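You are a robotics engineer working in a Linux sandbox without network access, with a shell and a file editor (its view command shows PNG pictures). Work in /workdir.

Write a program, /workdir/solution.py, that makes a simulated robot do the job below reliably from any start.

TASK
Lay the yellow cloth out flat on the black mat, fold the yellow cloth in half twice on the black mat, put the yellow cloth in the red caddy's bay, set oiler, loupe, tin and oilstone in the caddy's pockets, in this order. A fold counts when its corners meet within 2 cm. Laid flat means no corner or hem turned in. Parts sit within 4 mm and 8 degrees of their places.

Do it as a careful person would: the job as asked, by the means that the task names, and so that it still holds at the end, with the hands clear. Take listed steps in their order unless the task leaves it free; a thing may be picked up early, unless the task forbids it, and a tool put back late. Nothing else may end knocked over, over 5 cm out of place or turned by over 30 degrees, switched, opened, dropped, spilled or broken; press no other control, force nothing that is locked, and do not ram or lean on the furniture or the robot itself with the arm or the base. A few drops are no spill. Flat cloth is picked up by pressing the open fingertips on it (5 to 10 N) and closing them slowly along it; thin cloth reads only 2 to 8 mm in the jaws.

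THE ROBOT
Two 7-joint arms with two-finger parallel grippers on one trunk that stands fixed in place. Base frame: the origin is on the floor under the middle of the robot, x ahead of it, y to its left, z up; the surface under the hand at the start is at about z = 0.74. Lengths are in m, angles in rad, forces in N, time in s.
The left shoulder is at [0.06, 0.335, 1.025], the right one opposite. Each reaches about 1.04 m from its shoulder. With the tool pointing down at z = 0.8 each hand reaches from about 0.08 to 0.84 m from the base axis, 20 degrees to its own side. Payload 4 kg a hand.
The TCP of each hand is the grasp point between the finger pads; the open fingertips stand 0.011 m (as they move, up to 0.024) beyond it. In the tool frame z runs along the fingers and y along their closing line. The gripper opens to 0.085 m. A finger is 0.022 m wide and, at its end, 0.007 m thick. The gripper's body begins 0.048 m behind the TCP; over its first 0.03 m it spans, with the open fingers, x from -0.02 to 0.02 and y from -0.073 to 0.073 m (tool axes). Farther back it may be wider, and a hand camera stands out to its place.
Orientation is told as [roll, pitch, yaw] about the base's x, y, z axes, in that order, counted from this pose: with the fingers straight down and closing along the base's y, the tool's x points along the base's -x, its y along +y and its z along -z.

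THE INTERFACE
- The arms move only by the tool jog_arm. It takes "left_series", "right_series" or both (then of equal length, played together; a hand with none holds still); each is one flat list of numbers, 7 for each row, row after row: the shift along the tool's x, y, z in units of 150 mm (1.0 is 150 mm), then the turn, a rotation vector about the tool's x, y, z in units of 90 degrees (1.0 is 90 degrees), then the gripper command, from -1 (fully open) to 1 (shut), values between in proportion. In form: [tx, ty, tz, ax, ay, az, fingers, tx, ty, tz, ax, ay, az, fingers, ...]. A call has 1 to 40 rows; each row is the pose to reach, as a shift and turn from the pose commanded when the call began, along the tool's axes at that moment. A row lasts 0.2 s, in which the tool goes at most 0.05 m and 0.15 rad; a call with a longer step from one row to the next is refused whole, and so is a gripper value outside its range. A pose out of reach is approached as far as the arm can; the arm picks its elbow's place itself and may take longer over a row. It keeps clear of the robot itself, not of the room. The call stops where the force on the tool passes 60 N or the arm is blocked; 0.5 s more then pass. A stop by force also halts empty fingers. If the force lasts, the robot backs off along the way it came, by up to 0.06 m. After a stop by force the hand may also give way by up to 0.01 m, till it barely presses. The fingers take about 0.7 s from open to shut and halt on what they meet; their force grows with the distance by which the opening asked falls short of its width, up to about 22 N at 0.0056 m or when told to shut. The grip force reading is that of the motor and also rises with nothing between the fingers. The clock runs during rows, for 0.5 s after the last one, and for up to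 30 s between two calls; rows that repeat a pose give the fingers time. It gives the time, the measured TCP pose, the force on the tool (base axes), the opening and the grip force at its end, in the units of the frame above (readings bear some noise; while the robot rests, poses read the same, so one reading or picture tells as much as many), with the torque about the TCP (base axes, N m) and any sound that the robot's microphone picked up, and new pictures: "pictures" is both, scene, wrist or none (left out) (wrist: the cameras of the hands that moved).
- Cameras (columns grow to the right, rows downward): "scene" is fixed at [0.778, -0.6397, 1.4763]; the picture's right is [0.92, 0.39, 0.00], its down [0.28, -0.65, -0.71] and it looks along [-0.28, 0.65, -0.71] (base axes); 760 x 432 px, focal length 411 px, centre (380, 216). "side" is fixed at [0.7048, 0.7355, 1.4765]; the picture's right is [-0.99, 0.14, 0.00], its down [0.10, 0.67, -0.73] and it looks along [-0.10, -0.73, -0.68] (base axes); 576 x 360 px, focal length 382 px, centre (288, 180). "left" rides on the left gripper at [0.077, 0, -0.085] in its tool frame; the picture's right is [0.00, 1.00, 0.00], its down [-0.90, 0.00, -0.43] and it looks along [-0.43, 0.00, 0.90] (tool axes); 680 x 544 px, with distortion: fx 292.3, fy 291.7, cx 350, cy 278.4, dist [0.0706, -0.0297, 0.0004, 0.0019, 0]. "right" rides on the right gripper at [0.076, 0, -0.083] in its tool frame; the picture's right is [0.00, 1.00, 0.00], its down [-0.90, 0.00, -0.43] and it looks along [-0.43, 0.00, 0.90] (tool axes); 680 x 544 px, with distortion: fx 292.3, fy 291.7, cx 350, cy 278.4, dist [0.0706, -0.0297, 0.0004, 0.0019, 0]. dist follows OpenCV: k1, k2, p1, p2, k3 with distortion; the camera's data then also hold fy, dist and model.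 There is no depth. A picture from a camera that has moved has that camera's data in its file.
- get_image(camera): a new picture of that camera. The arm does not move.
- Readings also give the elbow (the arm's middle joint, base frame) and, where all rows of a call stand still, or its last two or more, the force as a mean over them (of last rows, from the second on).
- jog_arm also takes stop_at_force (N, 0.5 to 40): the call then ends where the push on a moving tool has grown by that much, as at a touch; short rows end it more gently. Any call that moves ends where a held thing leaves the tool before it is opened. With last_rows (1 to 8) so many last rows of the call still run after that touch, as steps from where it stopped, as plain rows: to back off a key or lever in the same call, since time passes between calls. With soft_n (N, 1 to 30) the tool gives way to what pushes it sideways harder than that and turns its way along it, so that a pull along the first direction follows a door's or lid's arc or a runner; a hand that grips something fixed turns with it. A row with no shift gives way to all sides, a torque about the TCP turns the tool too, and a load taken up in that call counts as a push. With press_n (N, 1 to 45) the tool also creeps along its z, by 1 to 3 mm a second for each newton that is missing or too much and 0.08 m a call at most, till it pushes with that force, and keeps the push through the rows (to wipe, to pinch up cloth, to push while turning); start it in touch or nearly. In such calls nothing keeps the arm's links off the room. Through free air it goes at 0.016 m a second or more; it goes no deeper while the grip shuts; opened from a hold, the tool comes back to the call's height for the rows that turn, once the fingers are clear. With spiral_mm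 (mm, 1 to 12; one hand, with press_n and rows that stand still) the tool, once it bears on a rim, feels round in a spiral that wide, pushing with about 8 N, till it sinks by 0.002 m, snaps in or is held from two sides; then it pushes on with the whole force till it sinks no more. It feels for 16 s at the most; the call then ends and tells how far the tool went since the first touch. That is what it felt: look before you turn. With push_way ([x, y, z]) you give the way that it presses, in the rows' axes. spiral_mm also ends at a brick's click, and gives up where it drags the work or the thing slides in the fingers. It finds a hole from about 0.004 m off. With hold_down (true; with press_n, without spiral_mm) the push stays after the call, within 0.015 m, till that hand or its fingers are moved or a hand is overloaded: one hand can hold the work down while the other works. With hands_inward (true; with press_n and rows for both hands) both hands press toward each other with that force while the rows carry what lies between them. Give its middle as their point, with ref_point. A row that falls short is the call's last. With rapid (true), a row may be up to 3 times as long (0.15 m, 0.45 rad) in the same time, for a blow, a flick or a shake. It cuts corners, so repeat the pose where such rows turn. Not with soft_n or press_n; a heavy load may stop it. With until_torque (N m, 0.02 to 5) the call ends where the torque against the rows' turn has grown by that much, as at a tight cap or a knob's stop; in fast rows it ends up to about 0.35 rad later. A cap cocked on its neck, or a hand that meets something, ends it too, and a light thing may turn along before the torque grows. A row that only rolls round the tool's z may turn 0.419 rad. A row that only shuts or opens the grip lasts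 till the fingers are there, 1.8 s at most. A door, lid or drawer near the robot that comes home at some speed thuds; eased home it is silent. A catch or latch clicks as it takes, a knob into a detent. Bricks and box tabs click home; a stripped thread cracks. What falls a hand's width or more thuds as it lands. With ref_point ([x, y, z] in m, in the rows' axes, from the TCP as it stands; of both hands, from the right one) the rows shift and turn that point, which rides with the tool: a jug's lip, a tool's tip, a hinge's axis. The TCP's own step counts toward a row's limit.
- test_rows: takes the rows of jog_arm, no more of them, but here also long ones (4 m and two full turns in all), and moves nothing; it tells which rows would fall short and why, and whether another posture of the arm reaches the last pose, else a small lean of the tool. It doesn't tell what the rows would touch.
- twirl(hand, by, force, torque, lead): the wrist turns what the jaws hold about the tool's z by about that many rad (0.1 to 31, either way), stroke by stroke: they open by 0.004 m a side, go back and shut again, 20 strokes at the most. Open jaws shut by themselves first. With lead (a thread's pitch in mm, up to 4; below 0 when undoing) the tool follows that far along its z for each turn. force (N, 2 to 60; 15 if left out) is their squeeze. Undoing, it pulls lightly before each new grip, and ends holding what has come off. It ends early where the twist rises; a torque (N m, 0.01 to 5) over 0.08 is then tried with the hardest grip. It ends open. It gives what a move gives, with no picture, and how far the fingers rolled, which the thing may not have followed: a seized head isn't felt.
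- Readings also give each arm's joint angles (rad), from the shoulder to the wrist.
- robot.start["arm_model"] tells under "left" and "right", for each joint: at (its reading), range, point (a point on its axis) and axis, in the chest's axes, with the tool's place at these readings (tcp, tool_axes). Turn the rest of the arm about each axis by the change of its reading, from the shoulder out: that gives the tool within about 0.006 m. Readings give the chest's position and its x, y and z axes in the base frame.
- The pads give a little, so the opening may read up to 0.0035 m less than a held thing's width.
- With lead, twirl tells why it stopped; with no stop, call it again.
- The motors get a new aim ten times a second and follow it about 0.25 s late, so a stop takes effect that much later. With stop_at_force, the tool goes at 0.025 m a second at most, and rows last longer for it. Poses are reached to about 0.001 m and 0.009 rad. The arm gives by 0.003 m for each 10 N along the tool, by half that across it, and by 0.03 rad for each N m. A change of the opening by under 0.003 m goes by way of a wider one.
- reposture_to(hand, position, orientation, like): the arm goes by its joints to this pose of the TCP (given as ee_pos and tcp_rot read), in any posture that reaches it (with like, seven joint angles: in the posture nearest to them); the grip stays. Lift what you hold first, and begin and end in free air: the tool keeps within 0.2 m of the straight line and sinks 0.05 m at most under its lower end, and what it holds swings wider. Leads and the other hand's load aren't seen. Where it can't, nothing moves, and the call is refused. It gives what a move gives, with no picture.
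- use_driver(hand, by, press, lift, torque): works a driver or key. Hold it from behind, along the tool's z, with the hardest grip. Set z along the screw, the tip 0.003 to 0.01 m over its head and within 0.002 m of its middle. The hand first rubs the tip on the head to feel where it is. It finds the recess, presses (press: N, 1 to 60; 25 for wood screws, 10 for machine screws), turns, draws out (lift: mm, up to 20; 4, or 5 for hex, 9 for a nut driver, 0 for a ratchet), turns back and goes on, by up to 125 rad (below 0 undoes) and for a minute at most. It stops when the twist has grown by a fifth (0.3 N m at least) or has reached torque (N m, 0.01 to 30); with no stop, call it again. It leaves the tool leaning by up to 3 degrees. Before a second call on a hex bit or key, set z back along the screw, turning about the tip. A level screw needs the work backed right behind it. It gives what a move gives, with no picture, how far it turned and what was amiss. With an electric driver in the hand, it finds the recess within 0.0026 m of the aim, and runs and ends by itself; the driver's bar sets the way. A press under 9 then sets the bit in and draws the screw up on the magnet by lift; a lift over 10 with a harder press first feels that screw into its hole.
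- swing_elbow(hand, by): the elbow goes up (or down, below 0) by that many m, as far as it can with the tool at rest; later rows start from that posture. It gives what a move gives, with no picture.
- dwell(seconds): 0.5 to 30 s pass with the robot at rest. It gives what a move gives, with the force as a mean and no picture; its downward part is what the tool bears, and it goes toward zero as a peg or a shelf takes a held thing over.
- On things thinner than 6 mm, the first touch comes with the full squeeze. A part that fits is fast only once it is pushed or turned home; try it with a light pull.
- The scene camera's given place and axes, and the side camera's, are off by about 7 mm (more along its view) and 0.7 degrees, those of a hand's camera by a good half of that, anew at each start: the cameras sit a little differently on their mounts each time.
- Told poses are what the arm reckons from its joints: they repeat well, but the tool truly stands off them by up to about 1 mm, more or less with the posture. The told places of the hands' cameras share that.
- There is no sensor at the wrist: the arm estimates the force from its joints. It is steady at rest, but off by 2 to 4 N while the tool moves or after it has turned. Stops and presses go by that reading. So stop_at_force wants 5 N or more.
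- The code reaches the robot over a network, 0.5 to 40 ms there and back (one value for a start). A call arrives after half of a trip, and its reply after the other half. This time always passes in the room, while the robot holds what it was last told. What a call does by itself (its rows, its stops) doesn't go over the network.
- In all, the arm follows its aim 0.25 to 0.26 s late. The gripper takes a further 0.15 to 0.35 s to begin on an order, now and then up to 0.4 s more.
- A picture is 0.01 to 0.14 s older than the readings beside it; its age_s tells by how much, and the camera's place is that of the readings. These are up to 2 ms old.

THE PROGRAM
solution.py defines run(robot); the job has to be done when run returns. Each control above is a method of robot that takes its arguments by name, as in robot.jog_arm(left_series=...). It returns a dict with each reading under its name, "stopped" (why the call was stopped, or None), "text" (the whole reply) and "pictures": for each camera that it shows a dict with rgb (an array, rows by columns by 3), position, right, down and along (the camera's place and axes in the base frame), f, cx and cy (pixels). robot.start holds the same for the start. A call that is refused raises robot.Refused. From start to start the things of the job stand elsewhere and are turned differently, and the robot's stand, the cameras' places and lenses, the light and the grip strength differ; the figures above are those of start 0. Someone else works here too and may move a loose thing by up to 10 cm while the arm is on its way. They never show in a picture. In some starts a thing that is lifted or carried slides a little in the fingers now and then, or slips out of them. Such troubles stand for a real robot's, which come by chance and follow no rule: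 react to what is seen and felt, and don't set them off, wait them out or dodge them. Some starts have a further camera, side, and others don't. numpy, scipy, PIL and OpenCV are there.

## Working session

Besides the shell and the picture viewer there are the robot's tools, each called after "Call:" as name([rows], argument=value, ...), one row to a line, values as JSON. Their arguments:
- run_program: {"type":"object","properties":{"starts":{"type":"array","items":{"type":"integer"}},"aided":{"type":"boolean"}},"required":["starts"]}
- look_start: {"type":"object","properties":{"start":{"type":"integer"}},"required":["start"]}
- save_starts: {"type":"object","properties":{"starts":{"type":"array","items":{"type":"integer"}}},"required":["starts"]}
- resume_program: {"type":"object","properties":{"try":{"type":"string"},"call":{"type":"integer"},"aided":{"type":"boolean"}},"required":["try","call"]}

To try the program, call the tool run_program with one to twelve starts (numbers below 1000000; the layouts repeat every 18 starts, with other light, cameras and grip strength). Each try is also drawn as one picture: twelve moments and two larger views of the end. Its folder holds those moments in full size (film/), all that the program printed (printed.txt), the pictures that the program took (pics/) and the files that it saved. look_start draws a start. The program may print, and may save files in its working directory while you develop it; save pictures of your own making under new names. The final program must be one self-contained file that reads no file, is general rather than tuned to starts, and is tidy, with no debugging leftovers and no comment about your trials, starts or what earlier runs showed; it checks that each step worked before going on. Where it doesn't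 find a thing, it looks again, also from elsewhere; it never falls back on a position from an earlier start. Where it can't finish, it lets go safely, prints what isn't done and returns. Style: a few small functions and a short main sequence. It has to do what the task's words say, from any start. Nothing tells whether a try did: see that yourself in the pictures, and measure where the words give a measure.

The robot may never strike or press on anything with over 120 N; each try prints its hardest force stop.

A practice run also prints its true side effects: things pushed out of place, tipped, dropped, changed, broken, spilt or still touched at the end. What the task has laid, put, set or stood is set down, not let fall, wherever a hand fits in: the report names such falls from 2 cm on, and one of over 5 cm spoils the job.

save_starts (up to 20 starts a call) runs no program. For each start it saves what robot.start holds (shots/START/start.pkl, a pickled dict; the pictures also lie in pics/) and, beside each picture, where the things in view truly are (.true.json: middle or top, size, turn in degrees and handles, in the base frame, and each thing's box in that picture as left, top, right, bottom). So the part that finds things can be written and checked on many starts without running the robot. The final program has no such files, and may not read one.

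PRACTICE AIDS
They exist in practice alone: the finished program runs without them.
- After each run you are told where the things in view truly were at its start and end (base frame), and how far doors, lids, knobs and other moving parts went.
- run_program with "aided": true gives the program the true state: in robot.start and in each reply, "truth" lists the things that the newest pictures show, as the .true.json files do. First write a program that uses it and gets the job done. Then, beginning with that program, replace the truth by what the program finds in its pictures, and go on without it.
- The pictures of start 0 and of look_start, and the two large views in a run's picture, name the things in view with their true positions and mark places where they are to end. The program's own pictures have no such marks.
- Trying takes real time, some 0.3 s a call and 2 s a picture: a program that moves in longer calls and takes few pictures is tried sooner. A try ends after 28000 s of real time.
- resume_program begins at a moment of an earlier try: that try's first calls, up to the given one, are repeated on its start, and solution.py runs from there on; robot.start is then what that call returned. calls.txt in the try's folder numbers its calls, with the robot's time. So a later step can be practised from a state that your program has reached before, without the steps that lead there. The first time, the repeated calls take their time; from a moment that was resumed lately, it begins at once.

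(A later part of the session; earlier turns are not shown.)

```bash
cd /workdir; cat dev/d_cloth.py
```

```text
# ---------------------------------------------------------------- seeing the cloth

def resampled(outline, step=0.002):
    closed = ndimage.gaussian_filter1d(outline, 1.5, axis=0, mode="wrap")
    closed = np.vstack([closed, closed[:1]])
    run = np.concatenate([[0], np.cumsum(np.linalg.norm(np.diff(closed, axis=0), axis=1))])
    ticks = np.arange(0, run[-1], step)
    return np.stack([np.interp(ticks, run, closed[:, k]) for k in (0, 1)], 1)


def spot_cloth(view):
    """The outline of the broadest yellow patch, a point every 2 mm, or None."""
    plan = Plan(view.ground(view.centre, MAT_Z)[0], 0.45, MAT_Z + 0.002, 0.001)
    mask = np.uint8(view.sample(plan.points, view.mask(YELLOW)) > 0.5)
    broad = cv2.distanceTransform(mask, cv2.DIST_L2, 3) * plan.step
    if broad.max() < 0.016:
        return None
    labels = cv2.connectedComponents(mask)[1]
    outline = resampled(plan.outlines(labels == labels.flat[broad.argmax()])[0])
    LAST[:] = [view, outline]  #DBG
    return outline


def openness(outline):
    return area(outline) / HEMS.prod()


def depth_in(outline, point):
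    return cv2.pointPolygonTest(np.float32(outline), tuple(map(float, point)), True)


def on_mat(mat, outline, margin=0.004):
    return np.abs(to_frame(mat, outline)).max() < MAT_SIDE / 2 - margin


def corners_of(outline):
    """The four corners of a roughly oblong outline: near right, far right, far left, near left."""
    frame = box_of(outline)[0]
    local = to_frame([*frame[:2], wrap(frame[2], np.pi / 2)], outline)
    return outline[np.argmax(local @ SQUARE.T, axis=0)]


def sides_of(outline):
    """The distances from corner to corner: right, far, left and near side."""
    corners = corners_of(outline)
    return np.linalg.norm(corners - np.roll(corners, -1, 0), axis=1)


def lies_flat(mat, outline):
    """Whether the whole cloth shows, each hem at its full length."""
    short = min(np.max(np.tile(hems, 2) - sides_of(outline)) for hems in (HEMS, HEMS[::-1]))
    dbg("FLAT?", round(openness(outline), 3), sides_of(outline).round(3), on_mat(mat, outline))  #DBG
    return on_mat(mat, outline) and openness(outline) > 0.97 and short < 0.009


class Tip:
    """A point of the cloth's outline, with the outline's inner angle there and the way inward."""

    def __init__(self, outline, index, arm=8):
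        self.outline, self.index, self.point = outline, index, outline[index]
        start = bearing(outline[(index + arm) % len(outline)] - self.point)
        self.angle = (bearing(outline[index - arm] - self.point) - start) % (2 * np.pi)
        self.inward, self.depth = start + self.angle / 2, 0.008


def tips_of(outline, widest=2.4):
    """The outline's tips; two that lie close together are approached askew, so that a pinch takes only one."""
    tips = [Tip(outline, index) for index in range(len(outline))]
    least = ndimage.minimum_filter1d([tip.angle for tip in tips], 17, mode="wrap")
    tips = [tip for tip, angle in zip(tips, least) if tip.angle == angle < widest]
    for first, second in zip(tips, tips[1:] + tips[:1]):
        close = np.linalg.norm(first.point - second.point) < 0.042
        if close and depth_in(outline, (first.point + second.point) / 2) < -0.003:
            first.inward, second.inward = first.inward - 0.6, second.inward + 0.6
            first.depth = second.depth = 0.004
    return tips


def hem_doubt(first, second):
    """How little the outline from one tip on to the next looks like a whole hem with two clean corners."""
    run = np.roll(first.outline, -first.index, 0)[:(second.index - first.index) % len(first.outline)]
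    chord = second.point - first.point
    bulge, length = (run - first.point) @ leftward(unit(chord)), 0.002 * len(run)
    misfit = max(HEMS[0] - (length + np.linalg.norm(chord)) / 2, 0) / 0.025 + max(length + 0.004 - HEMS[1], 0) / 0.008
    skew = sum(max((tip.angle - 1.75) / 0.3, (1.5 - tip.angle) / 0.6, 0) ** 2 for tip in (first, second))
    return misfit ** 2 + (bulge.min() / 0.015) ** 2 + (bulge.max() / 0.025) ** 2 + skew


def pairs_to_try(outline, held):
    """Pairs of tips to lift the cloth by, best first: likely hems, then tips that lie far apart."""
    ranked, opened = [], openness(outline) > 0.6
    for first, second in itertools.permutations(tips_of(outline), 2):
        length = np.linalg.norm(first.point - second.point)
        again = sum(any(np.linalg.norm(tip.point - xy) < 0.06 for xy in held) for tip in (first, second))
        doubt = hem_doubt(first, second) + (2 * again if opened else 20 * (again == 2) + 5 * (len(held) == 1))
        if doubt < (40 if opened else 9):
            ranked.append((doubt - 40, True, (first, second)))
        if first.angle < second.angle and length > 0.19:
            ranked.append((20 - 30 * length + 20 * (again == 2) + max(first.angle, 1.7) + max(second.angle, 1.7), False, (first, second)))
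    return sorted(ranked, key=lambda entry: entry[0])


# ---------------------------------------------------------------- handling the cloth

# The cloth is lifted to `hang` plus `over`, turned by `turn`, and drawn down over `run` along `way` to `end`.
Lay = namedtuple("Lay", "end way run hang turn over", defaults=[0.0])


def finger_reach(gap):
    """How far the fingertips stand beyond the TCP."""
    return 0.025 - 2.4 * max(gap - 0.012, 0) ** 2


def tips_at(p):
    return p[:3] + finger_reach(p[6]) * tool_axes(p)[:, 2]


def regapped(p, gap):
    """The pose with another gap and the fingertips as far out as before."""
    place = tips_at(p) - finger_reach(gap) * tool_axes(p)[:, 2]
    return pose(place, place[2], p[3], gap, p[4:6])


def tips_pose(xy, z, heading, gap, lean):
    """The pose with the fingertips at xy and their lowest edge at z."""
    p = pose(xy, z, heading, gap, lean)
    axes = tool_axes(p)
    p[:3] -= finger_reach(gap) * axes[:, 2]
    p[2] += np.abs(axes[2, :2]) @ [0.011, 0.007 + gap / 2]
    return p


def on_tips(hand, xy, z, heading, gap, way=None, lean=(0.0, 0.0)):
    """The same, with as much added lean, outward or along `way`, as reach requires."""
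    way = direction(outward(hand, xy)) if way is None else way
    for more in np.arange(0, 1.5, 0.02):
        p = tips_pose(xy, z, heading, gap, lean + more * way)
        if reachable(hand, p):
            break
    return p


def level_pinch(hand, xy, heading, gap, turn=0.0, lean=(0.0, 0.0)):
    """A pose with both fingertips level on the cloth, the wrist free to turn on by `turn`."""
    out = outward(hand, xy)
    twist = wrap(heading - out, np.pi)
    way = direction(out + twist)
    p = on_tips(hand, xy, MAT_Z, out + wrap(twist + turn / 2, np.pi) - turn / 2, gap, way, lean)
    return on_tips(hand, xy + unit(p[4:6]) * min(0.04 * np.linalg.norm(p[4:6]), 0.008), MAT_Z, p[3], gap, way, lean)


def tip_pinch(hand, tip, deeper=0.0, turn=0.0, gap=PINCH_GAP):
    """A pose with a finger on either side of a tip, turned off that as little as reach allows."""
    out, spot = outward(hand, tip.point), tip.point + (tip.depth + deeper) * direction(tip.inward)
    for heading in out + wrap(tip.inward - out, np.pi) * np.linspace(1, 0, 11):
        p = level_pinch(hand, spot, heading, gap + 2 * deeper, turn)
        if np.linalg.norm(p[4:6]) < 0.55:
            break
    return p


def feasible(stations, obstacles):
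    """Whether the hands can take each of these sets of poses, clear of each other and of the things about."""
    for poses in stations:
        for hand, p in poses.items():
            too_flat = p[2] < MAT_Z + 0.05 and np.linalg.norm(p[4:6]) > MAX_LEAN
            if too_flat or not reachable(hand, p) or stretch(hand, p) < ARM_FOLDED or clearance(body(hand, p), obstacles) < 0.002:
                return False
        if len(poses) == 2 and arms_apart(poses) < 0.008:
            return False
    return True


def passable(stations, obstacles):
    """The same, and whether the wrists can turn that far and the arms stay apart between the stations."""
    between = ({hand: (first[hand] + second[hand]) / 2 for hand in HANDS} for first, second in zip(stations, stations[1:]))
    twists = (abs(p[3] - outward(hand, p)) for poses in stations for hand, p in poses.items())
    return feasible(stations, obstacles) and max(twists) < 2.8 and min(map(arms_apart, between)) > 0.002


def arranged(wishes, obstacles):
    """Poses for both hands' (xy, z, heading, gap, lean), leaned off that as little as reach and room allow."""
    def poses(more, least_gap):
        return {hand: tips_pose(xy, z, heading, max(gap, least_gap), lean + extra)
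                for (hand, (xy, z, heading, gap, lean)), extra in zip(wishes.items(), more.reshape(2, 2))}

    def slack(more):
        opened = poses(more, PINCH_GAP)
        reach = [ARM_REACH - 0.002 - stretch(hand, p) for hand, p in opened.items()]
        room = [clearance(body(hand, p), obstacles) - 0.005 for hand, p in opened.items()]
        return 10 * np.array([arms_apart(opened) - 0.01, *reach, *room])

    best = minimize(lambda more: more @ more, np.zeros(4), constraints={"type": "ineq", "fun": slack},
                    method="SLSQP", options={"maxiter": 25, "ftol": 1e-4})
    return poses(best.x, 0.0)


def carry(rig, stations, **options):
    return rig.move({hand: [poses[hand] for poses in stations] for hand in stations[0]}, **options)


def raised(poses, dz, gap=None):
    return {hand: changed(p, dz=dz, gap=gap) if dz < 0.04 else leaned(hand, changed(p, dz=dz, gap=gap))
            for hand, p in poses.items()}


def middle_of(poses):
    return np.mean([tips_at(p)[:2] for p in poses.values()], axis=0)


def moved(poses, place, turn, height):
    """The poses shifted and turned as one, so that the middle of their fingertips is at this place."""
    return {hand: on_tips(hand, from_frame([*place, turn], tips_at(p)[:2] - middle_of(poses)),
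                          MAT_Z + height, p[3] + turn, p[6]) for hand, p in poses.items()}


def lay_stations(poses, lay):
    """The way up until the cloth hangs free, and the slanting way down that draws it out."""
    start, top = lay.end - lay.run * lay.way, lay.hang + lay.over
    up = [moved(poses, middle_of(poses), 0, part * top) for part in (0.5, 1)]
    up += [moved(poses, start + part * (middle_of(poses) - start), (1 - part) * lay.turn, top) for part in (0.5, 0)]
    down = [moved(poses, start + part * lay.run * lay.way, lay.turn, height * lay.hang + 0.003)
            for part, height in ((0, 1), (0.33, 0.76), (0.9, 0.1), (1, 0))]
    return up, down


def edge_stations(bench, poses, hang, end, turn, twists, leans=None):
    """The way out to hang the cloth beside the table, and the way back over the table's edge, which wipes it flat."""
    def station(xy, height, share=1.0):
        return arranged({hand: (from_frame([*xy, share * turn], tips_at(p)[:2] - middle), MAT_Z + height, p[3] + share * twists[hand], 0.0,
                                (1 - share) * p[4:6] + share * (leans[hand] if leans else 0)) for hand, p in poses.items()}, bench.obstacles())

    middle = middle_of(poses)
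    x = np.linalg.norm(tips_at(poses["left"])[:2] - middle) - 0.167
    start, last = from_frame(bench.mat, [[x, OFF_TABLE], [x, end]])
    out = [station(middle, hang / 2, 0)] + [station(middle + share * (start - middle), hang, share) for share in np.linspace(0, 1, 6)]
    back = [station(xy, 0.03) for xy in np.linspace(start, last + 0.04 * unit(start - last), 5)]
    return out, [station(start, hang / 2)] + back + [station(last, 0.005)]


def holding(rig, hands):
    return [hand for hand in hands if 0.0005 < rig.gap(hand) < 0.016]


def touch_down(rig, poses):
    """Bring the open fingertips down to the cloth; false if they meet something or do not get there."""
    rig.travel({**{other(hand): aside(other(hand), p) for hand, p in poses.items()}, **raised(poses, 0.12)})
    carry(rig, [raised(poses, 0.055)], speed=0.12)
    free = carry(rig, [raised(poses, dz) for dz in (0.03, 0.006)], stop_at_force=10)
    return free and all(rig.is_at(hand, p) for hand, p in poses.items())


def downward(rig, hands):
    """Straight down, in the tools' axes."""
    return unit(-sum(tool_axes(rig.pose(hand))[2] for hand in hands)).tolist()


def shut_along(rig, poses):
    """Press the fingertips down and shut them slowly; false if cloth that springs off a finger cuts that short."""
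    rows, count = {}, int(max(map(rig.gap, poses)) / 0.0035) + 2
    for hand, p in poses.items():
        p = changed(p, rig.pose(hand)[2] - regapped(p, rig.gap(hand))[2])
        rows[hand] = [regapped(p, gap) for gap in np.pad(np.linspace(rig.gap(hand), 0, count), 2, "edge")]
    return rig.play(rows, press_n=9, push_way=downward(rig, poses))


def rise(rig, hands, *heights, gap=None, **options):
    return carry(rig, [raised(rig.poses(hands), dz, gap) for dz in heights], **options)


def pinch(rig, poses):
    """Press the open fingertips on the cloth, shut them along it and lift a little; true if all hands hold it."""
    if touch_down(rig, poses) and any(shut_along(rig, poses) for _ in range(12)) and holding(rig, poses) == list(poses):
        rise(rig, poses, 0.022, gap=0, speed=0.04)
        if holding(rig, poses) == list(poses):
            return True
    dbg("PINCH FAILED")  #DBG
    let_go(rig, poses)
    return False


def let_go(rig, hands, gap=PINCH_GAP):
    """Open and rise; gives the places of the fingertips."""
    poses = rig.poses(hands)
    gap = max([gap] + [rig.gap(hand) + 0.008 for hand in hands if rig.grip[hand] == 0 and rig.gap(hand) > EMPTY])
    carry(rig, [raised(poses, 0, gap)])
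    top = raised(poses, 0.12)
    if len(top) == 2 and arms_apart(top) < 0.005:
        top = arranged({hand: (tips_at(p), tips_at(p)[2], p[3], gap, poses[hand][4:6]) for hand, p in top.items()}, np.zeros((0, 4)))
    carry(rig, [raised(poses, 0.015, gap), raised(poses, 0.035, gap), raised(top, 0, gap)])
    return [tips_at(p)[:2] for p in poses.values()]


def lay_out(rig, mat, hands, stations, speed):
    """Lay the held cloth down and let go; a hand that is left holding it alone trails it over the mat."""
    up, down = stations
    if not (carry(rig, up, speed=speed, hold=2) and carry(rig, down, speed=speed)):
        dbg("SLIP", rig.state["stopped"])  #DBG
        if len(hands) == 2 and len(holding(rig, hands)) == 1:
            return trail(rig, mat, *holding(rig, hands))
    return let_go(rig, hands)


def side_of(mat):
    """1 if the mat lies to the left, else -1."""
    return 1 if nearest_hand(mat) == "left" else -1


def trail(rig, mat, hand):
    """Let the cloth hang from one hand and lay it down along the mat's diagonal."""
    way = direction(mat[2] + side_of(mat) * np.pi / 4)
    way, run = (way, 0.44) if hand == nearest_hand(mat) else (-way, 0.25)
    end, p = mat[:2] + 0.17 * way, rig.pose(hand)
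    rig.go(other(hand), max((aside(other(hand), xy) for xy in (p, end, end - run * way)), key=lambda q: abs(q[1])))
    return lay_out(rig, mat, [hand], lay_stations({hand: p}, Lay(end, way, run, 0.39, outward(hand, end) - p[3], 0.12)), 0.21)
< truncated lines 318-409 >
...t(corners[k] - corners[index]) for k in (3 - index, index ^ 1)])
        inside = 1.4 * lacks[index]
        spots = corners[index] + np.array([[inside + 0.04, max(inside - 0.008, 0.014)], [0.009, 0.013]]) @ edges
        starts[hand], ends[hand] = (on_tips(hand, spot, MAT_Z, outward(hand, spot), 0.0) for spot in spots)
    dbg_cloth(f"iron {way}", bench, starts)  #DBG
    if feasible([starts, ends], bench.obstacles()):
        if touch_down(bench.rig, starts):
            stations = [raised(starts, -0.001)]
            for hand in HANDS:
                stroke = changed(starts[hand], 0.003), changed(ends[hand], 0.003), changed(ends[hand], -0.001)
                stations += [{**stations[-1], hand: p} for p in stroke]
            carry(bench.rig, stations[1:], speed=0.03, hold=1)
        let_go(bench.rig, HANDS, 0.0)


def uncurl(bench, outline, way, least=0.0175):
    """Stroke the near (-1) or far (1) corners down and arch them between the fingertips, which takes out their curl."""
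    def station(depth, gap):
        return {hand: level_pinch(hand, corner + depth * unit(corners.mean(0) - corner), bearing(corners.mean(0) - corner) + np.pi / 2, gap)
                for hand, corner in zip(HANDS, corners[[3, 0] if way < 0 else [2, 1]])}

    corners = full_corners(outline)[0]
    starts, ends = station(0.055, 0.028), station(0.023, 0.028)
    dbg_cloth(f"nip {way} {least}", bench, ends)  #DBG
    if feasible([starts, ends], bench.obstacles()):
        if touch_down(bench.rig, starts):
            stations = [raised(starts, -0.001)]
            for hand in HANDS:
                stroke = changed(starts[hand], 0.003), changed(ends[hand], 0.003), changed(ends[hand], -0.001)
                stations += [{**stations[-1], hand: p} for p in stroke]
            gaps = np.linspace(0.028, least, int((0.028 - least) / 0.0034) + 1)
            stations += [raised(ends, -0.001, gap) for gap in (*gaps, least, least, *gaps[::-1])]
            carry(bench.rig, stations[1:], speed=0.03, hold=1)
        let_go(bench.rig, HANDS, 0.028)
    else: dbg("Failure nip infeasible")  #DBG


def square_on(mat, outline):
    return abs(wrap(box_of(outline)[0][2] - mat[2], np.pi / 2)) < 0.3


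def touch_up(bench, outline):
    """Pull a nearly open cloth smooth, ending on the mat's near part, and stroke its corners flat; gives its outline."""
    mat = bench.mat
    for way in (1, -1) if to_frame(mat, bench.cloth)[0] < -0.015 else (-1, 1, -1):
        if openness(outline) < 0.72 or not square_on(mat, outline) or (way > 0 and lies_flat(mat, outline)):
            break
        smooth(bench, outline, way)
        outline = bench.see_cloth()
    lacks = np.ones(4)
    while openness(outline) > 0.95 and square_on(mat, outline) and not lies_flat(mat, outline):
        before, lacks = lacks, full_corners(outline)[1]
        if lacks.sum() > before.sum() - 0.001:
            break
        iron(bench, outline, SQUARE[lacks.argmax(), 0])
        outline = bench.see_cloth()
    return outline


def spread(bench):
    """Hang the cloth up and lay it down until it lies flat on the mat; gives its outline."""
    mat, held, misses, history = bench.mat, [], 0, []
    while bench.rig.state["time"] < PATIENCE:
        outline = bench.see_cloth() if misses else touch_up(bench, bench.see_cloth())
        if lies_flat(mat, outline) and square_on(mat, outline):
            return outline
        history.append(openness(outline))
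        afresh = misses > 2 or not on_mat(mat, bench.cloth) or max(history) < max(history[:-3], default=-1) + 0.03
        ends = None if afresh else drape(bench, outline, held if history[-1] < 0.72 else [], 0.004 * misses)
        if ends is None:
            ends, history = shake_out(bench, outline, held, misses), []
        if ends and not on_mat(mat, bench.cloth):
            bench.survey()
        if ends:
            held, bench.cloth = ends, mat[:2]
        misses = 0 if ends else misses + 1
    raise Failure("the cloth could not be laid flat")


# ---------------------------------------------------------------- folding

def crease_pinches(bench, outline):
    """Pinch poses at the middles of the near and the far hem, leaning clear of each other; None without room."""
    far_hand, corners, roll = nearest_hand(bench.mat), full_corners(outline)[0], -side_of(bench.mat) * np.pi
    near, far = corners[::3].mean(0), corners[1:3].mean(0)
    along = unit(far - near)
    near, far = near + (0.012 - depth_in(outline, near)) * along, far - (0.012 - depth_in(outline, far)) * along
    for splay, bend in sorted(itertools.product(np.arange(0, MAX_LEAN, 0.04), np.arange(0, 0.55, 0.1)), key=sum):
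        poses = {other(far_hand): level_pinch(other(far_hand), near, bearing(along), 0.04, roll, splay * along),
                 far_hand: level_pinch(far_hand, far, bearing(along), 0.04, 0.0, bend * along)}
        if feasible([poses, raised(poses, 0.12)], bench.obstacles()):
            return poses
    return None


def halving_stations(bench, poses, way):
    """The way up until the halves hang together, and the slanting way down that lays them out."""
    def station(xy, height, lean):
        leans = {hand: (1 - 1.5 * lean) * p[4:6] + (0.5 if hand == nearest_hand(mat) else -1) * lean * way for hand, p in poses.items()}
        return arranged({hand: (xy + tips_at(p)[:2] - middle, MAT_Z + height, p[3], 0.0, leans[hand]) for hand, p in poses.items()},
                        bench.obstacles())

    mat, side, middle = bench.mat, side_of(bench.mat), middle_of(poses)
    start = from_frame(mat, [np.linalg.norm(tips_at(poses["left"])[:2] - middle) - 0.165, side * np.clip(0.3 - side * mat[1], 0.08, 0.19)])
    if side > 0:
        x, y = to_frame(mat, start)
        return ([station(middle, 0.08, 0.1)] + [station(xy, 0.15, 0.3) for xy in np.linspace(middle, from_frame(mat, [x, 0.245]), 5)],
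                [station(from_frame(mat, [x, v]), 0.03, 0.4) for v in np.linspace(0.245, y - 0.16, 5)] + [station(from_frame(mat, [x, y - 0.2]), 0.008, 0.4)])
    return ([station(middle, 0.08, 0.1), station(middle, 0.15, 0.3), station(start, 0.15, 0.45)],
            [station(start + run * way, height, 0.4) for run, height in ((0, 0.135), (0.11, 0.096), (0.2, 0.008))])


def halve(bench, outline):
    """Fold the cloth once: lift both ends of the crease and lay the halves out. The near hand keeps its hold."""
    rig, free, way = bench.rig, nearest_hand(bench.mat), direction(bench.mat[2] - side_of(bench.mat) * np.pi / 2)
    poses = crease_pinches(bench, outline)
    dbg_cloth("fold1", bench, poses or {})  #DBG
    if poses is None:
        bench.lane = -bench.lane
        smooth(bench, outline, 1)
    if poses is None or not pinch(rig, poses):
        return False
    up, down = halving_stations(bench, rig.poses(), way)
    bench.cloth = middle_of(down[-1]) - 0.08 * way
    if not (carry(rig, up, speed=0.1, hold=2) and not dbg_note(rig, "up") and carry(rig, down, speed=0.1)):
        give_up(bench, HANDS)
        return False
    carry(rig, [{free: changed(down[-1][free], 0, run * way, 0.015)} for run in (0.001, 0.002, 0.003, 0.004, 0.045)], speed=0.04)
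    let_go(rig, [free], 0.015)
    return True


def is_strip(mat, outline):
    """Whether the cloth lies folded once, corner on corner."""
    length, width = sides_of(outline)[[1 + side_of(mat), 1]]
    misfit = min((np.abs([length, width] - (hems + 0.003) * [1, 0.5]) / [0.012, 0.008]).max() for hems in (HEMS, HEMS[::-1]))
    dbg("STRIP?", round(openness(outline), 3), sides_of(outline).round(3), box_of(outline)[1].round(3), misfit.round(2))  #DBG
    return on_mat(mat, outline, 0) and misfit < 1 and 0.47 < openness(outline) < 0.55


def end_over_stations(bench, outline):
    """The ways to stand the strip's near end upright, to grip both its corners, and to lay it on the far end."""
    def station(*rows):
        return arranged({hand: (near + place[:2] @ axes, MAT_Z + place[2], angle + side * np.radians(heading), gap, lean @ axes)
                         for hand, (place, heading, gap, lean) in zip(hands, rows)}, bench.obstacles())

    def swung(turn):
        middle, radius = (held[0] + held[1]) / 2, (held[1] - held[0]) / 2
        place = middle - radius * np.cos(turn), middle + radius * np.cos(turn), np.sqrt(2) * radius * np.sin(turn)
        return place, 180 - 28 * turn, 0.0, (-0.2 * turn, -0.6)

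    def gripping(back, up, gap):
        return (0.02 - back, 0.02 - back, 0.004 + up), 135, gap, (0.49, 0.49)

    # Places are given from the open near corner: along the strip, toward its crease, and up.
    side, hands = side_of(bench.mat), (other(nearest_hand(bench.mat)), nearest_hand(bench.mat))
    near, far = full_corners(outline)[0][[3, 2] if side > 0 else [0, 1]]
    length, angle = np.linalg.norm(far - near), bearing(far - near)
    axes = np.array([direction(angle), direction(angle - side * np.pi / 2)])
    held = axes @ (tips_at(bench.rig.pose(hands[0]))[:2] - near)
    width = held[1] - 0.004
    stand = [station(swung(turn), gripping(0.032, up, 0.06)) for turn, up in ((0.3, 0.14), (0.7, 0.11), (1.15, 0.08), (1.6, 0.054))]
    grip = [station(swung(1.6), gripping(0, 0, gap)) for gap in (0.06, 0.06, 0.05, 0.04, 0.03, 0.02, 0.01, 0.0)]
    over = [station(((0.085, 0.1, 0.09), 120, 0.0, (-0.1, -0.9)), ((0.06, 0.026, 0.065), 110, 0.0, (0.4, 0.25))),
            station(((length / 2, width, 0.11), 90, 0.0, (0, -1.1)), ((length / 2, 0.025, 0.11), 90, 0.0, (0, 0.1))),
            station(((length - 0.058, width, 0.055), 35, 0.0, (0, -0.9)), ((length - 0.061, 0.024, 0.055), 90, 0.0, (-0.3, 0.1))),
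            station(((length - 0.023, width, 0.012), 0, 0.0, (0, -0.65)), ((length - 0.029, 0.023, 0.01), 90, 0.0, (-0.4, 0.1)))]
    return stand, grip, over


def fold_over(bench):
    """Fold the strip, of which one hand still holds an end, a second time."""
    rig, free = bench.rig, nearest_hand(bench.mat)
    rig.go(free, viewpoint(free, bench.cloth, 0.4, 1.5 * side_of(bench.mat), FULL_GAP))
    outline = spot_cloth(rig.picture(free))
    dbg_cloth("strip", bench)  #DBG
    if outline is not None and is_strip(bench.mat, outline):
        stand, grip, over = end_over_stations(bench, outline)
        rig.go(free, stand[0][free])
        if carry(rig, stand + grip, speed=0.07, hold=3) and holding(rig, HANDS) == list(HANDS) and carry(rig, over, speed=0.08):
            dbg_note(rig, f"over {[rig.gap(hand) for hand in HANDS]}")  #DBG
            bench.cloth = np.mean(let_go(rig, HANDS, 0.03), axis=0) - 0.05 * direction(bench.mat[2])
            return True
    give_up(bench, HANDS)
    return False


def is_packet(outline):
    """Whether the cloth lies folded twice, corner on corner."""
    frame, sides = box_of(outline)
    # Where corners lie in steps, another one is the outermost as the direction changes a little.
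    first, last = (outline[np.argmax(to_frame(frame + [0, 0, turn], outline) @ SQUARE.T, axis=0)] for turn in (-0.35, 0.35))
    step = np.linalg.norm(first - last, axis=1).max()
    dbg("PACKET?", round(openness(outline), 3), sides_of(outline).round(3), np.sort(sides).round(3), "step", step.round(3))  #DBG
    return step < 0.0165 and np.abs(np.sort(sides) - HEMS / 2).max() < 0.016 and area(outline) > 0.88 * sides.prod()


# ---------------------------------------------------------------- stowing

def in_bay(caddy, outline):
    return np.all(np.abs(to_frame(caddy, outline) - BAY) < BAY_SIDES / 2)


def crease_grip(hand, slant, xy, height, inward, gap=0.0):
    """A pose with one finger under the crease and the other over it, at xy."""
    lean = slant * (0.7 - 0.2 * abs(np.sin(inward)))
    return on_tips(hand, xy - 0.38 * gap * direction(inward), MAT_Z + height, inward - np.pi / 2, gap, lean=lean * direction(inward))


def tow_route(caddy, start, inward):
    """Places, heights and directions to swing the folded cloth round on the mat and draw it over the rim."""
    pivot, final = start + TOW_ARM * direction(inward), caddy[2] + np.pi / 2
    turns = np.linspace(inward, final, int(abs(final - inward) / 0.3) + 1)
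    way_in = [(from_frame(caddy, BAY + [0, y]), height, final) for y, height in ((0.16, 0.038), (0.07, 0.038), (-0.02, 0.02))
              if y < to_frame(caddy, pivot)[1] - TOW_ARM]
    swing = [(pivot - TOW_ARM * direction(turn), turn) for turn in turns]
    swing = [(xy, np.interp(to_frame(caddy, xy)[1], [0.18, 0.27], [0.038, 0.012]), turn) for xy, turn in swing]
    return swing + way_in + [(from_frame(caddy, BAY + [0, -0.065]), 0.005, final)]


def tow(bench, outline, crease, slant, height):
    """Grip the middle of the last crease, the side nearest to `crease`, and draw the cloth into the bay; gives where it let go."""
    rig, hand, corners = bench.rig, nearest_hand(bench.caddy), full_corners(outline)[0]
    middle = min((corners + np.roll(corners, 1, 0)) / 2, key=lambda xy: np.linalg.norm(xy - crease))
    inward = bearing(corners.mean(0) - middle)
    spot = middle + (0.016 - depth_in(outline, middle)) * direction(inward)
    dbg_cloth("stow", bench, {hand: crease_grip(hand, slant, spot, 0.001, inward)})  #DBG
    closing = [crease_grip(hand, slant, spot, height, inward, gap) for gap in np.linspace(0.045, 0, 16)]
    if touch_down(rig, {hand: closing[0]}):
        rig.go(hand, *closing, speed=0.03, hold=3)
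    dbg_note(rig, f"gripped {rig.gap(hand)}"); dbg_snap(rig, hand, tips_at(rig.pose(hand)), 130)  #DBG
    if holding(rig, [hand]) and rig.gap(hand) > 3 * EMPTY:
        rig.go(hand, *[crease_grip(hand, slant, *place) for place in tow_route(bench.caddy, spot, inward)], speed=0.08)
    dbg_note(rig, f"towed {rig.gap(hand)}"); dbg_snap(rig, hand, tips_at(rig.pose(hand)), 130)  #DBG
    p = rig.pose(hand)
    bench.cloth = tips_at(p)[:2] + 0.06 * direction(p[3] + np.pi / 2)
    release(rig, hand, 0.02)
    return tips_at(p)[:2]


def stow(bench):
    """Put the folded cloth in the bay; false if it is not, or does not stay, well folded."""
    crease = bench.cloth - 0.08 * direction(bench.mat[2])
    for slant, height in ((1, 0.001), (1, -0.001), (0.5, -0.001), (0.2, -0.001), (1, 0.0), (0.5, 0.0)):
        bench.find_caddy()
        outline = bench.see_cloth()
        if not is_packet(outline) or in_bay(bench.caddy, outline):
            dbg_cloth("end", bench)  #DBG
            return is_packet(outline)
        crease = tow(bench, outline, crease, slant, height)
    return False


def put_cloth_away(bench):
    """Spread, fold and stow the cloth, beginning anew whenever a step does not come out right."""
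    trouble = "the cloth could not be folded and stowed"
    for _ in range(12):
        try:
            if halve(bench, spread(bench)) and fold_over(bench) and stow(bench):
                return
        except (Failure, bench.rig.robot.Refused) as error:
            dbg("Failure (caught)", error, __import__("traceback").format_exc())  #DBG
            trouble = error
            stand_back(bench.rig)
    raise Failure(trouble)
```

```bash
cd /workdir; sed -n 315,412p dev/d_cloth.py; cat dev/f_main.py dev/dbg.py dev/dry3.py
```

```text
    end, p = mat[:2] + 0.17 * way, rig.pose(hand)
    rig.go(other(hand), max((aside(other(hand), xy) for xy in (p, end, end - run * way)), key=lambda q: abs(q[1])))
    return lay_out(rig, mat, [hand], lay_stations({hand: p}, Lay(end, way, run, 0.39, outward(hand, end) - p[3], 0.12)), 0.21)


def give_up(bench, hands):
    """End a fold that has gone wrong, by trailing the cloth over the mat with a hand that still holds it."""
    dbg("SLIP give up", bench.rig.state["stopped"], [bench.rig.gap(hand) for hand in HANDS])  #DBG
    keep = holding(bench.rig, hands)[:1]
    let_go(bench.rig, [hand for hand in hands if hand not in keep])
    if keep:
        trail(bench.rig, bench.mat, *keep)
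    bench.cloth = bench.mat[:2]


# ---------------------------------------------------------------- spreading

def drape_plans(bench, tips, is_hem, deeper):
    """Ways to lay the cloth out by two tips: how awkward each is, its pinch poses, and what gives its stations."""
    mat = bench.mat
    for (left, right), sense in itertools.product((tips, tips[::-1]), (0, np.pi)):
        line, pair = left.point - right.point, dict(zip(HANDS, (left, right)))
        way = direction(mat[2] - side_of(mat) * np.pi / 4)
        turn = wrap(sense + (mat[2] if is_hem else bearing(leftward(way))) - bearing(line))
        # Cloth that is turned over is twisted at its corners, so that they still point outward.
        turned_over = is_hem and ((left.outline.mean(0) - right.point) @ leftward(line) < 0) == (sense == 0)
        twists = {hand: turn + turned_over * np.clip(2 * wrap(bearing(line) - tip.inward, np.pi), -1.6, 1.6) for hand, tip in pair.items()}
        poses = {hand: tip_pinch(hand, tip, deeper, twists[hand]) for hand, tip in pair.items()}
        if is_hem:
            stations = partial(edge_stations, bench, hang=0.315, end=-0.155, turn=turn, twists=twists)
        else:
            stations = partial(lay_stations, lay=Lay(mat[:2] + 0.03 * way, way, 0.29, 0.315, turn))
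        if abs(turn) < 2.2 and feasible([poses, raised(poses, 0.12)], bench.obstacles()):
            yield max(np.linalg.norm(p[4:6]) for p in poses.values()) + 0.1 * abs(turn) + turned_over, poses, stations


def drape(bench, outline, held, deeper):
    """Let the cloth hang between both hands and lay it out; gives where they let go, None without a fit pair of tips."""
    rig = bench.rig
    for cost, is_hem, tips in pairs_to_try(outline, held)[:10]:
        dbg("PAIR", round(cost, 2), is_hem, [(np.round(t.point, 3).tolist(), round(t.angle, 2)) for t in tips])  #DBG
        for _, poses, stations in sorted(drape_plans(bench, tips, is_hem, deeper), key=lambda plan: plan[0]):
            if passable(sum(stations(poses), [poses]), bench.obstacles()):
                dbg_cloth(f"{('Hem' if _ > 1 else 'hem') if is_hem else 'far'} {cost + 40 * is_hem:.1f}", bench, poses)  #DBG
                return lay_out(rig, bench.mat, HANDS, stations(rig.poses()), 0.18) if pinch(rig, poses) else []
    return None


def shake_out(bench, outline, held, misses):
    """Pinch an outlying tip and trail the cloth over the mat by it; gives where the hand let go."""
    away, plans = np.mean(held or outline, axis=0), []
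    for hand in (nearest_hand(bench.mat), other(nearest_hand(bench.mat))):
        for tip in sorted(tips_of(outline, np.pi), key=lambda tip: 0.04 * tip.angle - np.linalg.norm(tip.point - away)):
            poses = {hand: tip_pinch(hand, tip, 0.004 * (misses % 3))}
            if feasible([poses], bench.obstacles() + [0, 0, 0, 0.008]):
                plans.append(poses)
    if not plans:
        raise Failure("no hand can get at the cloth")
    poses = plans[misses % len(plans)]
    dbg_cloth("one", bench, poses)  #DBG
    return trail(bench.rig, bench.mat, *poses) if pinch(bench.rig, poses) else []


def smooth(bench, outline, way):
    """Draw the cloth over the mat by its near (-1) or far (1) corners, which pulls the wrinkles out."""
    rig, mat, corners = bench.rig, bench.mat, corners_of(outline)
    leading = corners[[3, 0] if way < 0 else [2, 1]]
    spots = [corner + 0.036 * unit(corners.mean(0) - corner) for corner in leading]
    poses = {hand: on_tips(hand, spot, MAT_Z, outward(hand, spot), 0.02) for hand, spot in zip(HANDS, spots)}
    turn = wrap(mat[2] + np.pi / 2 - bearing(leading[0] - leading[1]))
    dbg_cloth(f"drag {way}", bench, poses)  #DBG
    for reach in ((-0.158, -0.145, -0.13) if way < 0 else (0.15, 0.13, 0.11)):
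        ends = moved(poses, from_frame(mat, [reach, bench.lane]), turn, 0.0)
        if feasible([poses, ends], bench.obstacles()):
            if touch_down(rig, poses):
                carry(rig, [raised(poses, -0.0005)], speed=0.02, hold=1)
                halfway = moved(poses, (middle_of(poses) + middle_of(ends)) / 2, turn / 2, 0.0)
                carry(rig, [raised(halfway, -0.0005), raised(ends, -0.0005)], speed=0.05)
            rise(rig, HANDS, 0.02, 0.12)
            return


def full_corners(outline):
    """Where the corners would be if none were turned in, and how far each is."""
    frame, sides = box_of(outline)
    corners = corners_of(from_frame(frame, SQUARE * sides / 2))
    return corners, np.array([-depth_in(outline, corner) for corner in corners])


def iron(bench, outline, way):
    """Stroke the near (-1) or far (1) corners outward and press them flat; each hand in turn holds the hem down."""
    corners, lacks = full_corners(outline)
    starts, ends = {}, {}
    for hand, index in zip(HANDS, (3, 0) if way < 0 else (2, 1)):
        edges = np.array([unit(corners[k] - corners[index]) for k in (3 - index, index ^ 1)])
        inside = 1.4 * lacks[index]
        spots = corners[index] + np.array([[inside + 0.04, max(inside - 0.008, 0.014)], [0.009, 0.013]]) @ edges
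        starts[hand], ends[hand] = (on_tips(hand, spot, MAT_Z, outward(hand, spot), 0.0) for spot in spots)


# ---------------------------------------------------------------- the job

def stand_back(rig):
    """Set down whatever is still held and take the hands clear."""
    for hand in HANDS:
        if rig.grip[hand] == 0 and rig.gap(hand) > EMPTY:
            rig.go(hand, changed(rig.pose(hand), MAT_Z + 0.015 - tips_at(rig.pose(hand))[2]), stop_at_force=6)
        if rig.pose(hand)[2] < 0.88:
            release(rig, hand, min(rig.gap(hand) + 0.008, FULL_GAP))
    rig.travel({hand: rest_pose(hand) for hand in HANDS})


@guarded  #DBG
def run(robot):
    rig = Rig(robot)
    dbg_truth(robot.start); _N[0] = 0  #DBG
    undone = ["cloth"] + [part.name for part in PARTS]
    try:
        bench = Bench(rig)
        dbg_bench(bench)  #DBG
        put_cloth_away(bench)
        undone.remove("cloth")
        for part in PARTS:
            set_part(bench, part)
            undone.remove(part.name)
            dbg("DONE", part.name[:4])  #DBG
    except (Failure, robot.Refused) as error:
        dbg("Failure", error, __import__("traceback").format_exc())  #DBG
        print(f"Stopped: {error}. Not put away: {', '.join(undone)}.")
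    try:
        stand_back(rig)
    except (Failure, robot.Refused) as error:
        print(f"The hands could not be taken back: {error}.")

import time as _time, pickle as _pickle
_T0 = _time.time(); TRUTH = {}; LAST = []; _N = [0, 0]
def dbg(*a):
    with open("log.txt", "a") as f: print(*a, file=f)
def dbg_truth(reply):
    _N[0] += 1
    for t in reply.get("truth") or []: TRUTH[t["name"]] = t
def dbg_call(rig, rows, first, options):
    s = rig.state; dbg_truth(s)
    out = f"  #{_N[0]} t={s['time']:.1f} real={_time.time()-_T0:.0f} {options or ''}"
    for h, poses in rows.items():
        goal = poses[first:first + 40][-1]; p = rig.pose(h)
        miss = np.linalg.norm(goal[:3] - p[:3])
        out += f" | {h[0]} {np.round(p[:6], 3).tolist()} gap={s[h+'_finger_gap']} F={s[h+'_ft_force']}"
        if miss > 0.012 and not options: out += f" MISS {miss:.3f} q={s[h+'_joint angles']}"
    extra = [l for l in s["text"].split("\n") if not l.startswith(("left", "right", "chest", "time"))]
    dbg(out, *extra)
    if s["time"] > globals().get("CAP", 1e9): raise TimeoutError("cap")
def dbg_cloth(tag, bench, poses={}):
    view, outline = LAST; mid = box_of(outline)[0][:2]
    half = 0.25 if openness(outline) > 0.31 or tag[:3] in ("one", "far", "hem") else 0.125
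    plan = Plan(bench.mat[:2] - [0.02, 0] if on_mat(bench.mat, mid) and half > 0.2 else mid, half, MAT_Z + 0.002, half / 220)
    im = np.ascontiguousarray(view.sample(plan.points).clip(0, 255).astype(np.uint8)[..., ::-1])
    px = lambda p: tuple(int(round(v)) for v in (np.asarray(p[:2]) - plan.origin) / plan.step)
    c = TRUTH.get("yellow cloth")
    if c:
        k = np.array(c["own_corners"])
        for q, col in zip(k, ((0, 0, 255), (0, 255, 0), (255, 0, 255), (255, 255, 0))): cv2.circle(im, px(view.ground(view.pixels(q), MAT_Z + 0.002)[0]), 5, col, 2)
        dbg("CLOTH", tag, c["own_corners"], c["lies_open"], c["top_z"], "hems", np.linalg.norm((k - np.roll(k, -1, 0))[:, :2], axis=1).round(3).tolist(), "spread", np.linalg.norm((k[:, None] - k)[..., :2], axis=2).max().round(3), f"#{_N[0]}")
    else: dbg("CLOTH", tag, "[[]]", round(openness(outline), 2), f"#{_N[0]}")
    for p in poses.values():
        for s in (1, -1): cv2.line(im, *[px(from_frame([*tips_at(p)[:2], p[3]], [x, s * (p[6] / 2 + 0.003)])) for x in (-0.011, 0.011)], (255, 60, 0), 2)
    im = np.ascontiguousarray(im.transpose(1, 0, 2)[::-1, ::-1])
    cv2.putText(im, f"{tag} #{_N[0]} a={openness(outline):.3f}", (4, im.shape[0] - 6), 0, 0.7, (255, 255, 255), 2)
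    _N[1] += 1
    cv2.imwrite(f"d{_N[1]:02d}.jpg", im)
    _pickle.dump(dict(tag=tag, call=_N[0], outline=outline, mat=bench.mat, truth=c, poses=poses, parts={p.name: f for p, f in bench.parts.items()}), open(f"d{_N[1]:02d}.pkl", "wb"))

def dbg_held(tag, x=None):
    c = TRUTH.get("yellow cloth")
    dbg("HELD", tag, x is not None and np.round(np.array(x) * 1000).astype(int).tolist(), c and np.round((np.array(c["own_corners"]) - [0, 0, MAT_Z]) * 1000).astype(int).tolist())

def guarded(main):
    def run(robot):
        try: main(robot)
        except Exception:
            import traceback; dbg("EXC", traceback.format_exc())
    return run

def resumed(robot):
    rig = Rig(robot); dbg_truth(robot.start); eye = rig.picture("scene").eye
    STATE = min(globals()["STATES"], key=lambda s: np.linalg.norm(eye - s["eye"])); _N[0] = STATE["call"] + 1
    rig.cameras = {h: (np.array(m), np.array(g)) for h, (m, g) in STATE["cameras"].items()}
    bench = Bench.__new__(Bench); bench.rig = rig; bench.mat = np.array(STATE["mat"]); bench.caddy = np.array(STATE["caddy"]); bench.parts = {p: np.array(STATE["parts"][p.name]) for p in PARTS if p.name in STATE["parts"]}; bench.cloth = np.array(STATE["cloth"]); dbg_bench(bench)
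    return bench

def dbg_bench(bench):
    dbg("STATE", dict(cameras={h: [np.round(x, 5).tolist() for x in c] for h, c in bench.rig.cameras.items()}, mat=bench.mat.round(5).tolist(), caddy=bench.caddy.round(5).tolist()))

TRUE_NAME = {"oiler": "small oiler", "loupe": "black loupe", "tin": "marking blue tin", "oilstone": "orange oilstone"}
def dbg_part(tag, part, frame, oversize, share, view):
    t = TRUTH.get(TRUE_NAME[part.name])
    dbg(tag, part.name, f"#{_N[0]}", frame.round(4).tolist(), "err", t and np.round((frame[:2] - t["centre"][:2]) * 1000, 1).tolist(), t and t["foot_top_z"], t and t["tilt"], "over", round(oversize * 1000, 1), "share", round(float(share), 2))

def dbg_note(rig, tag):
    rig.picture("scene"); dbg_held(tag, [tips_at(p) - [0, 0, MAT_Z] for p in rig.poses().values()])

def dbg_snap(rig, hand, xyz, r=110):
    v = rig.picture(hand); u = np.clip(v.pixels(np.array(xyz)).astype(int), r, [680 - r, 544 - r]); _N[1] += 1
    cv2.imwrite(f"c{_N[1]:02d}.jpg", v.rgb[u[1] - r:u[1] + r, u[0] - r:u[0] + r, ::-1].clip(0, 255).astype(np.uint8), [1, 95])
import sys,time; sys.path.insert(0,'/workdir/dev')
exec(open('/workdir/dev/off.py').read()); exec(open('/workdir/dev/fake.py').read())
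def why(st,ob):
    for k,ps in enumerate(st):
        for h,p in ps.items():
            if p[2] < MAT_Z + 0.05 and np.linalg.norm(p[4:6]) > MAX_LEAN: return f'flat{k}{h[0]}'
            if not reachable(h,p): return f'reach{k}{h[0]}'
            if clearance(body(h,p),ob)<.002: return f'obst{k}{h[0]}'
            if abs(p[3]-outward(h,p))>2.8: return f'wrist{k}{h[0]}'
        if arms_apart(ps)<.008: return f'arms{k}'
        if k and arms_apart({h:(ps[h]+st[k-1][h])/2 for h in HANDS})<.002: return f'betw{k}'
    return 'ok%.1f'%max(np.linalg.norm(p[4:6]) for ps in st for p in ps.values())
def one(f):
    P=pickle.load(open(f,'rb'))
    if P['tag'][:3] not in('hem','Hem'): return
    s=int(f.split('start')[1].split('/')[0]); b=bench_of(s); b.parts={p:P['parts'][p.name] for p in PARTS if p.name in P['parts']}
    pairs=[t for c,h,t in pairs_to_try(P['outline'],[]) if h]
    tips=min(pairs,key=lambda t:sum(min(np.linalg.norm(x.point-tips_at(p)[:2]) for p in P['poses'].values()) for x in t))
    t=time.time(); out=[]
    for c,poses,st in sorted(drape_plans(b,tips,True,0),key=lambda p:p[0]):
        out.append('F'*(c>1)+'%d:'%np.degrees(st.keywords['turn'])+why(sum(st(poses),[poses]),b.obstacles()))
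        if ':ok' in out[-1]: break
    return f"{s}/{f[-6:-4]} "+','.join(out)
from multiprocessing import Pool
R=[r for r in Pool(4).map(one,sorted(sum([glob.glob(f'/workdir/runs/{a}*/d*.pkl') for a in sys.argv[1:]],[]))) if r]
print(' | '.join(R)); print(sum('ok' in r for r in R),len(R))
```

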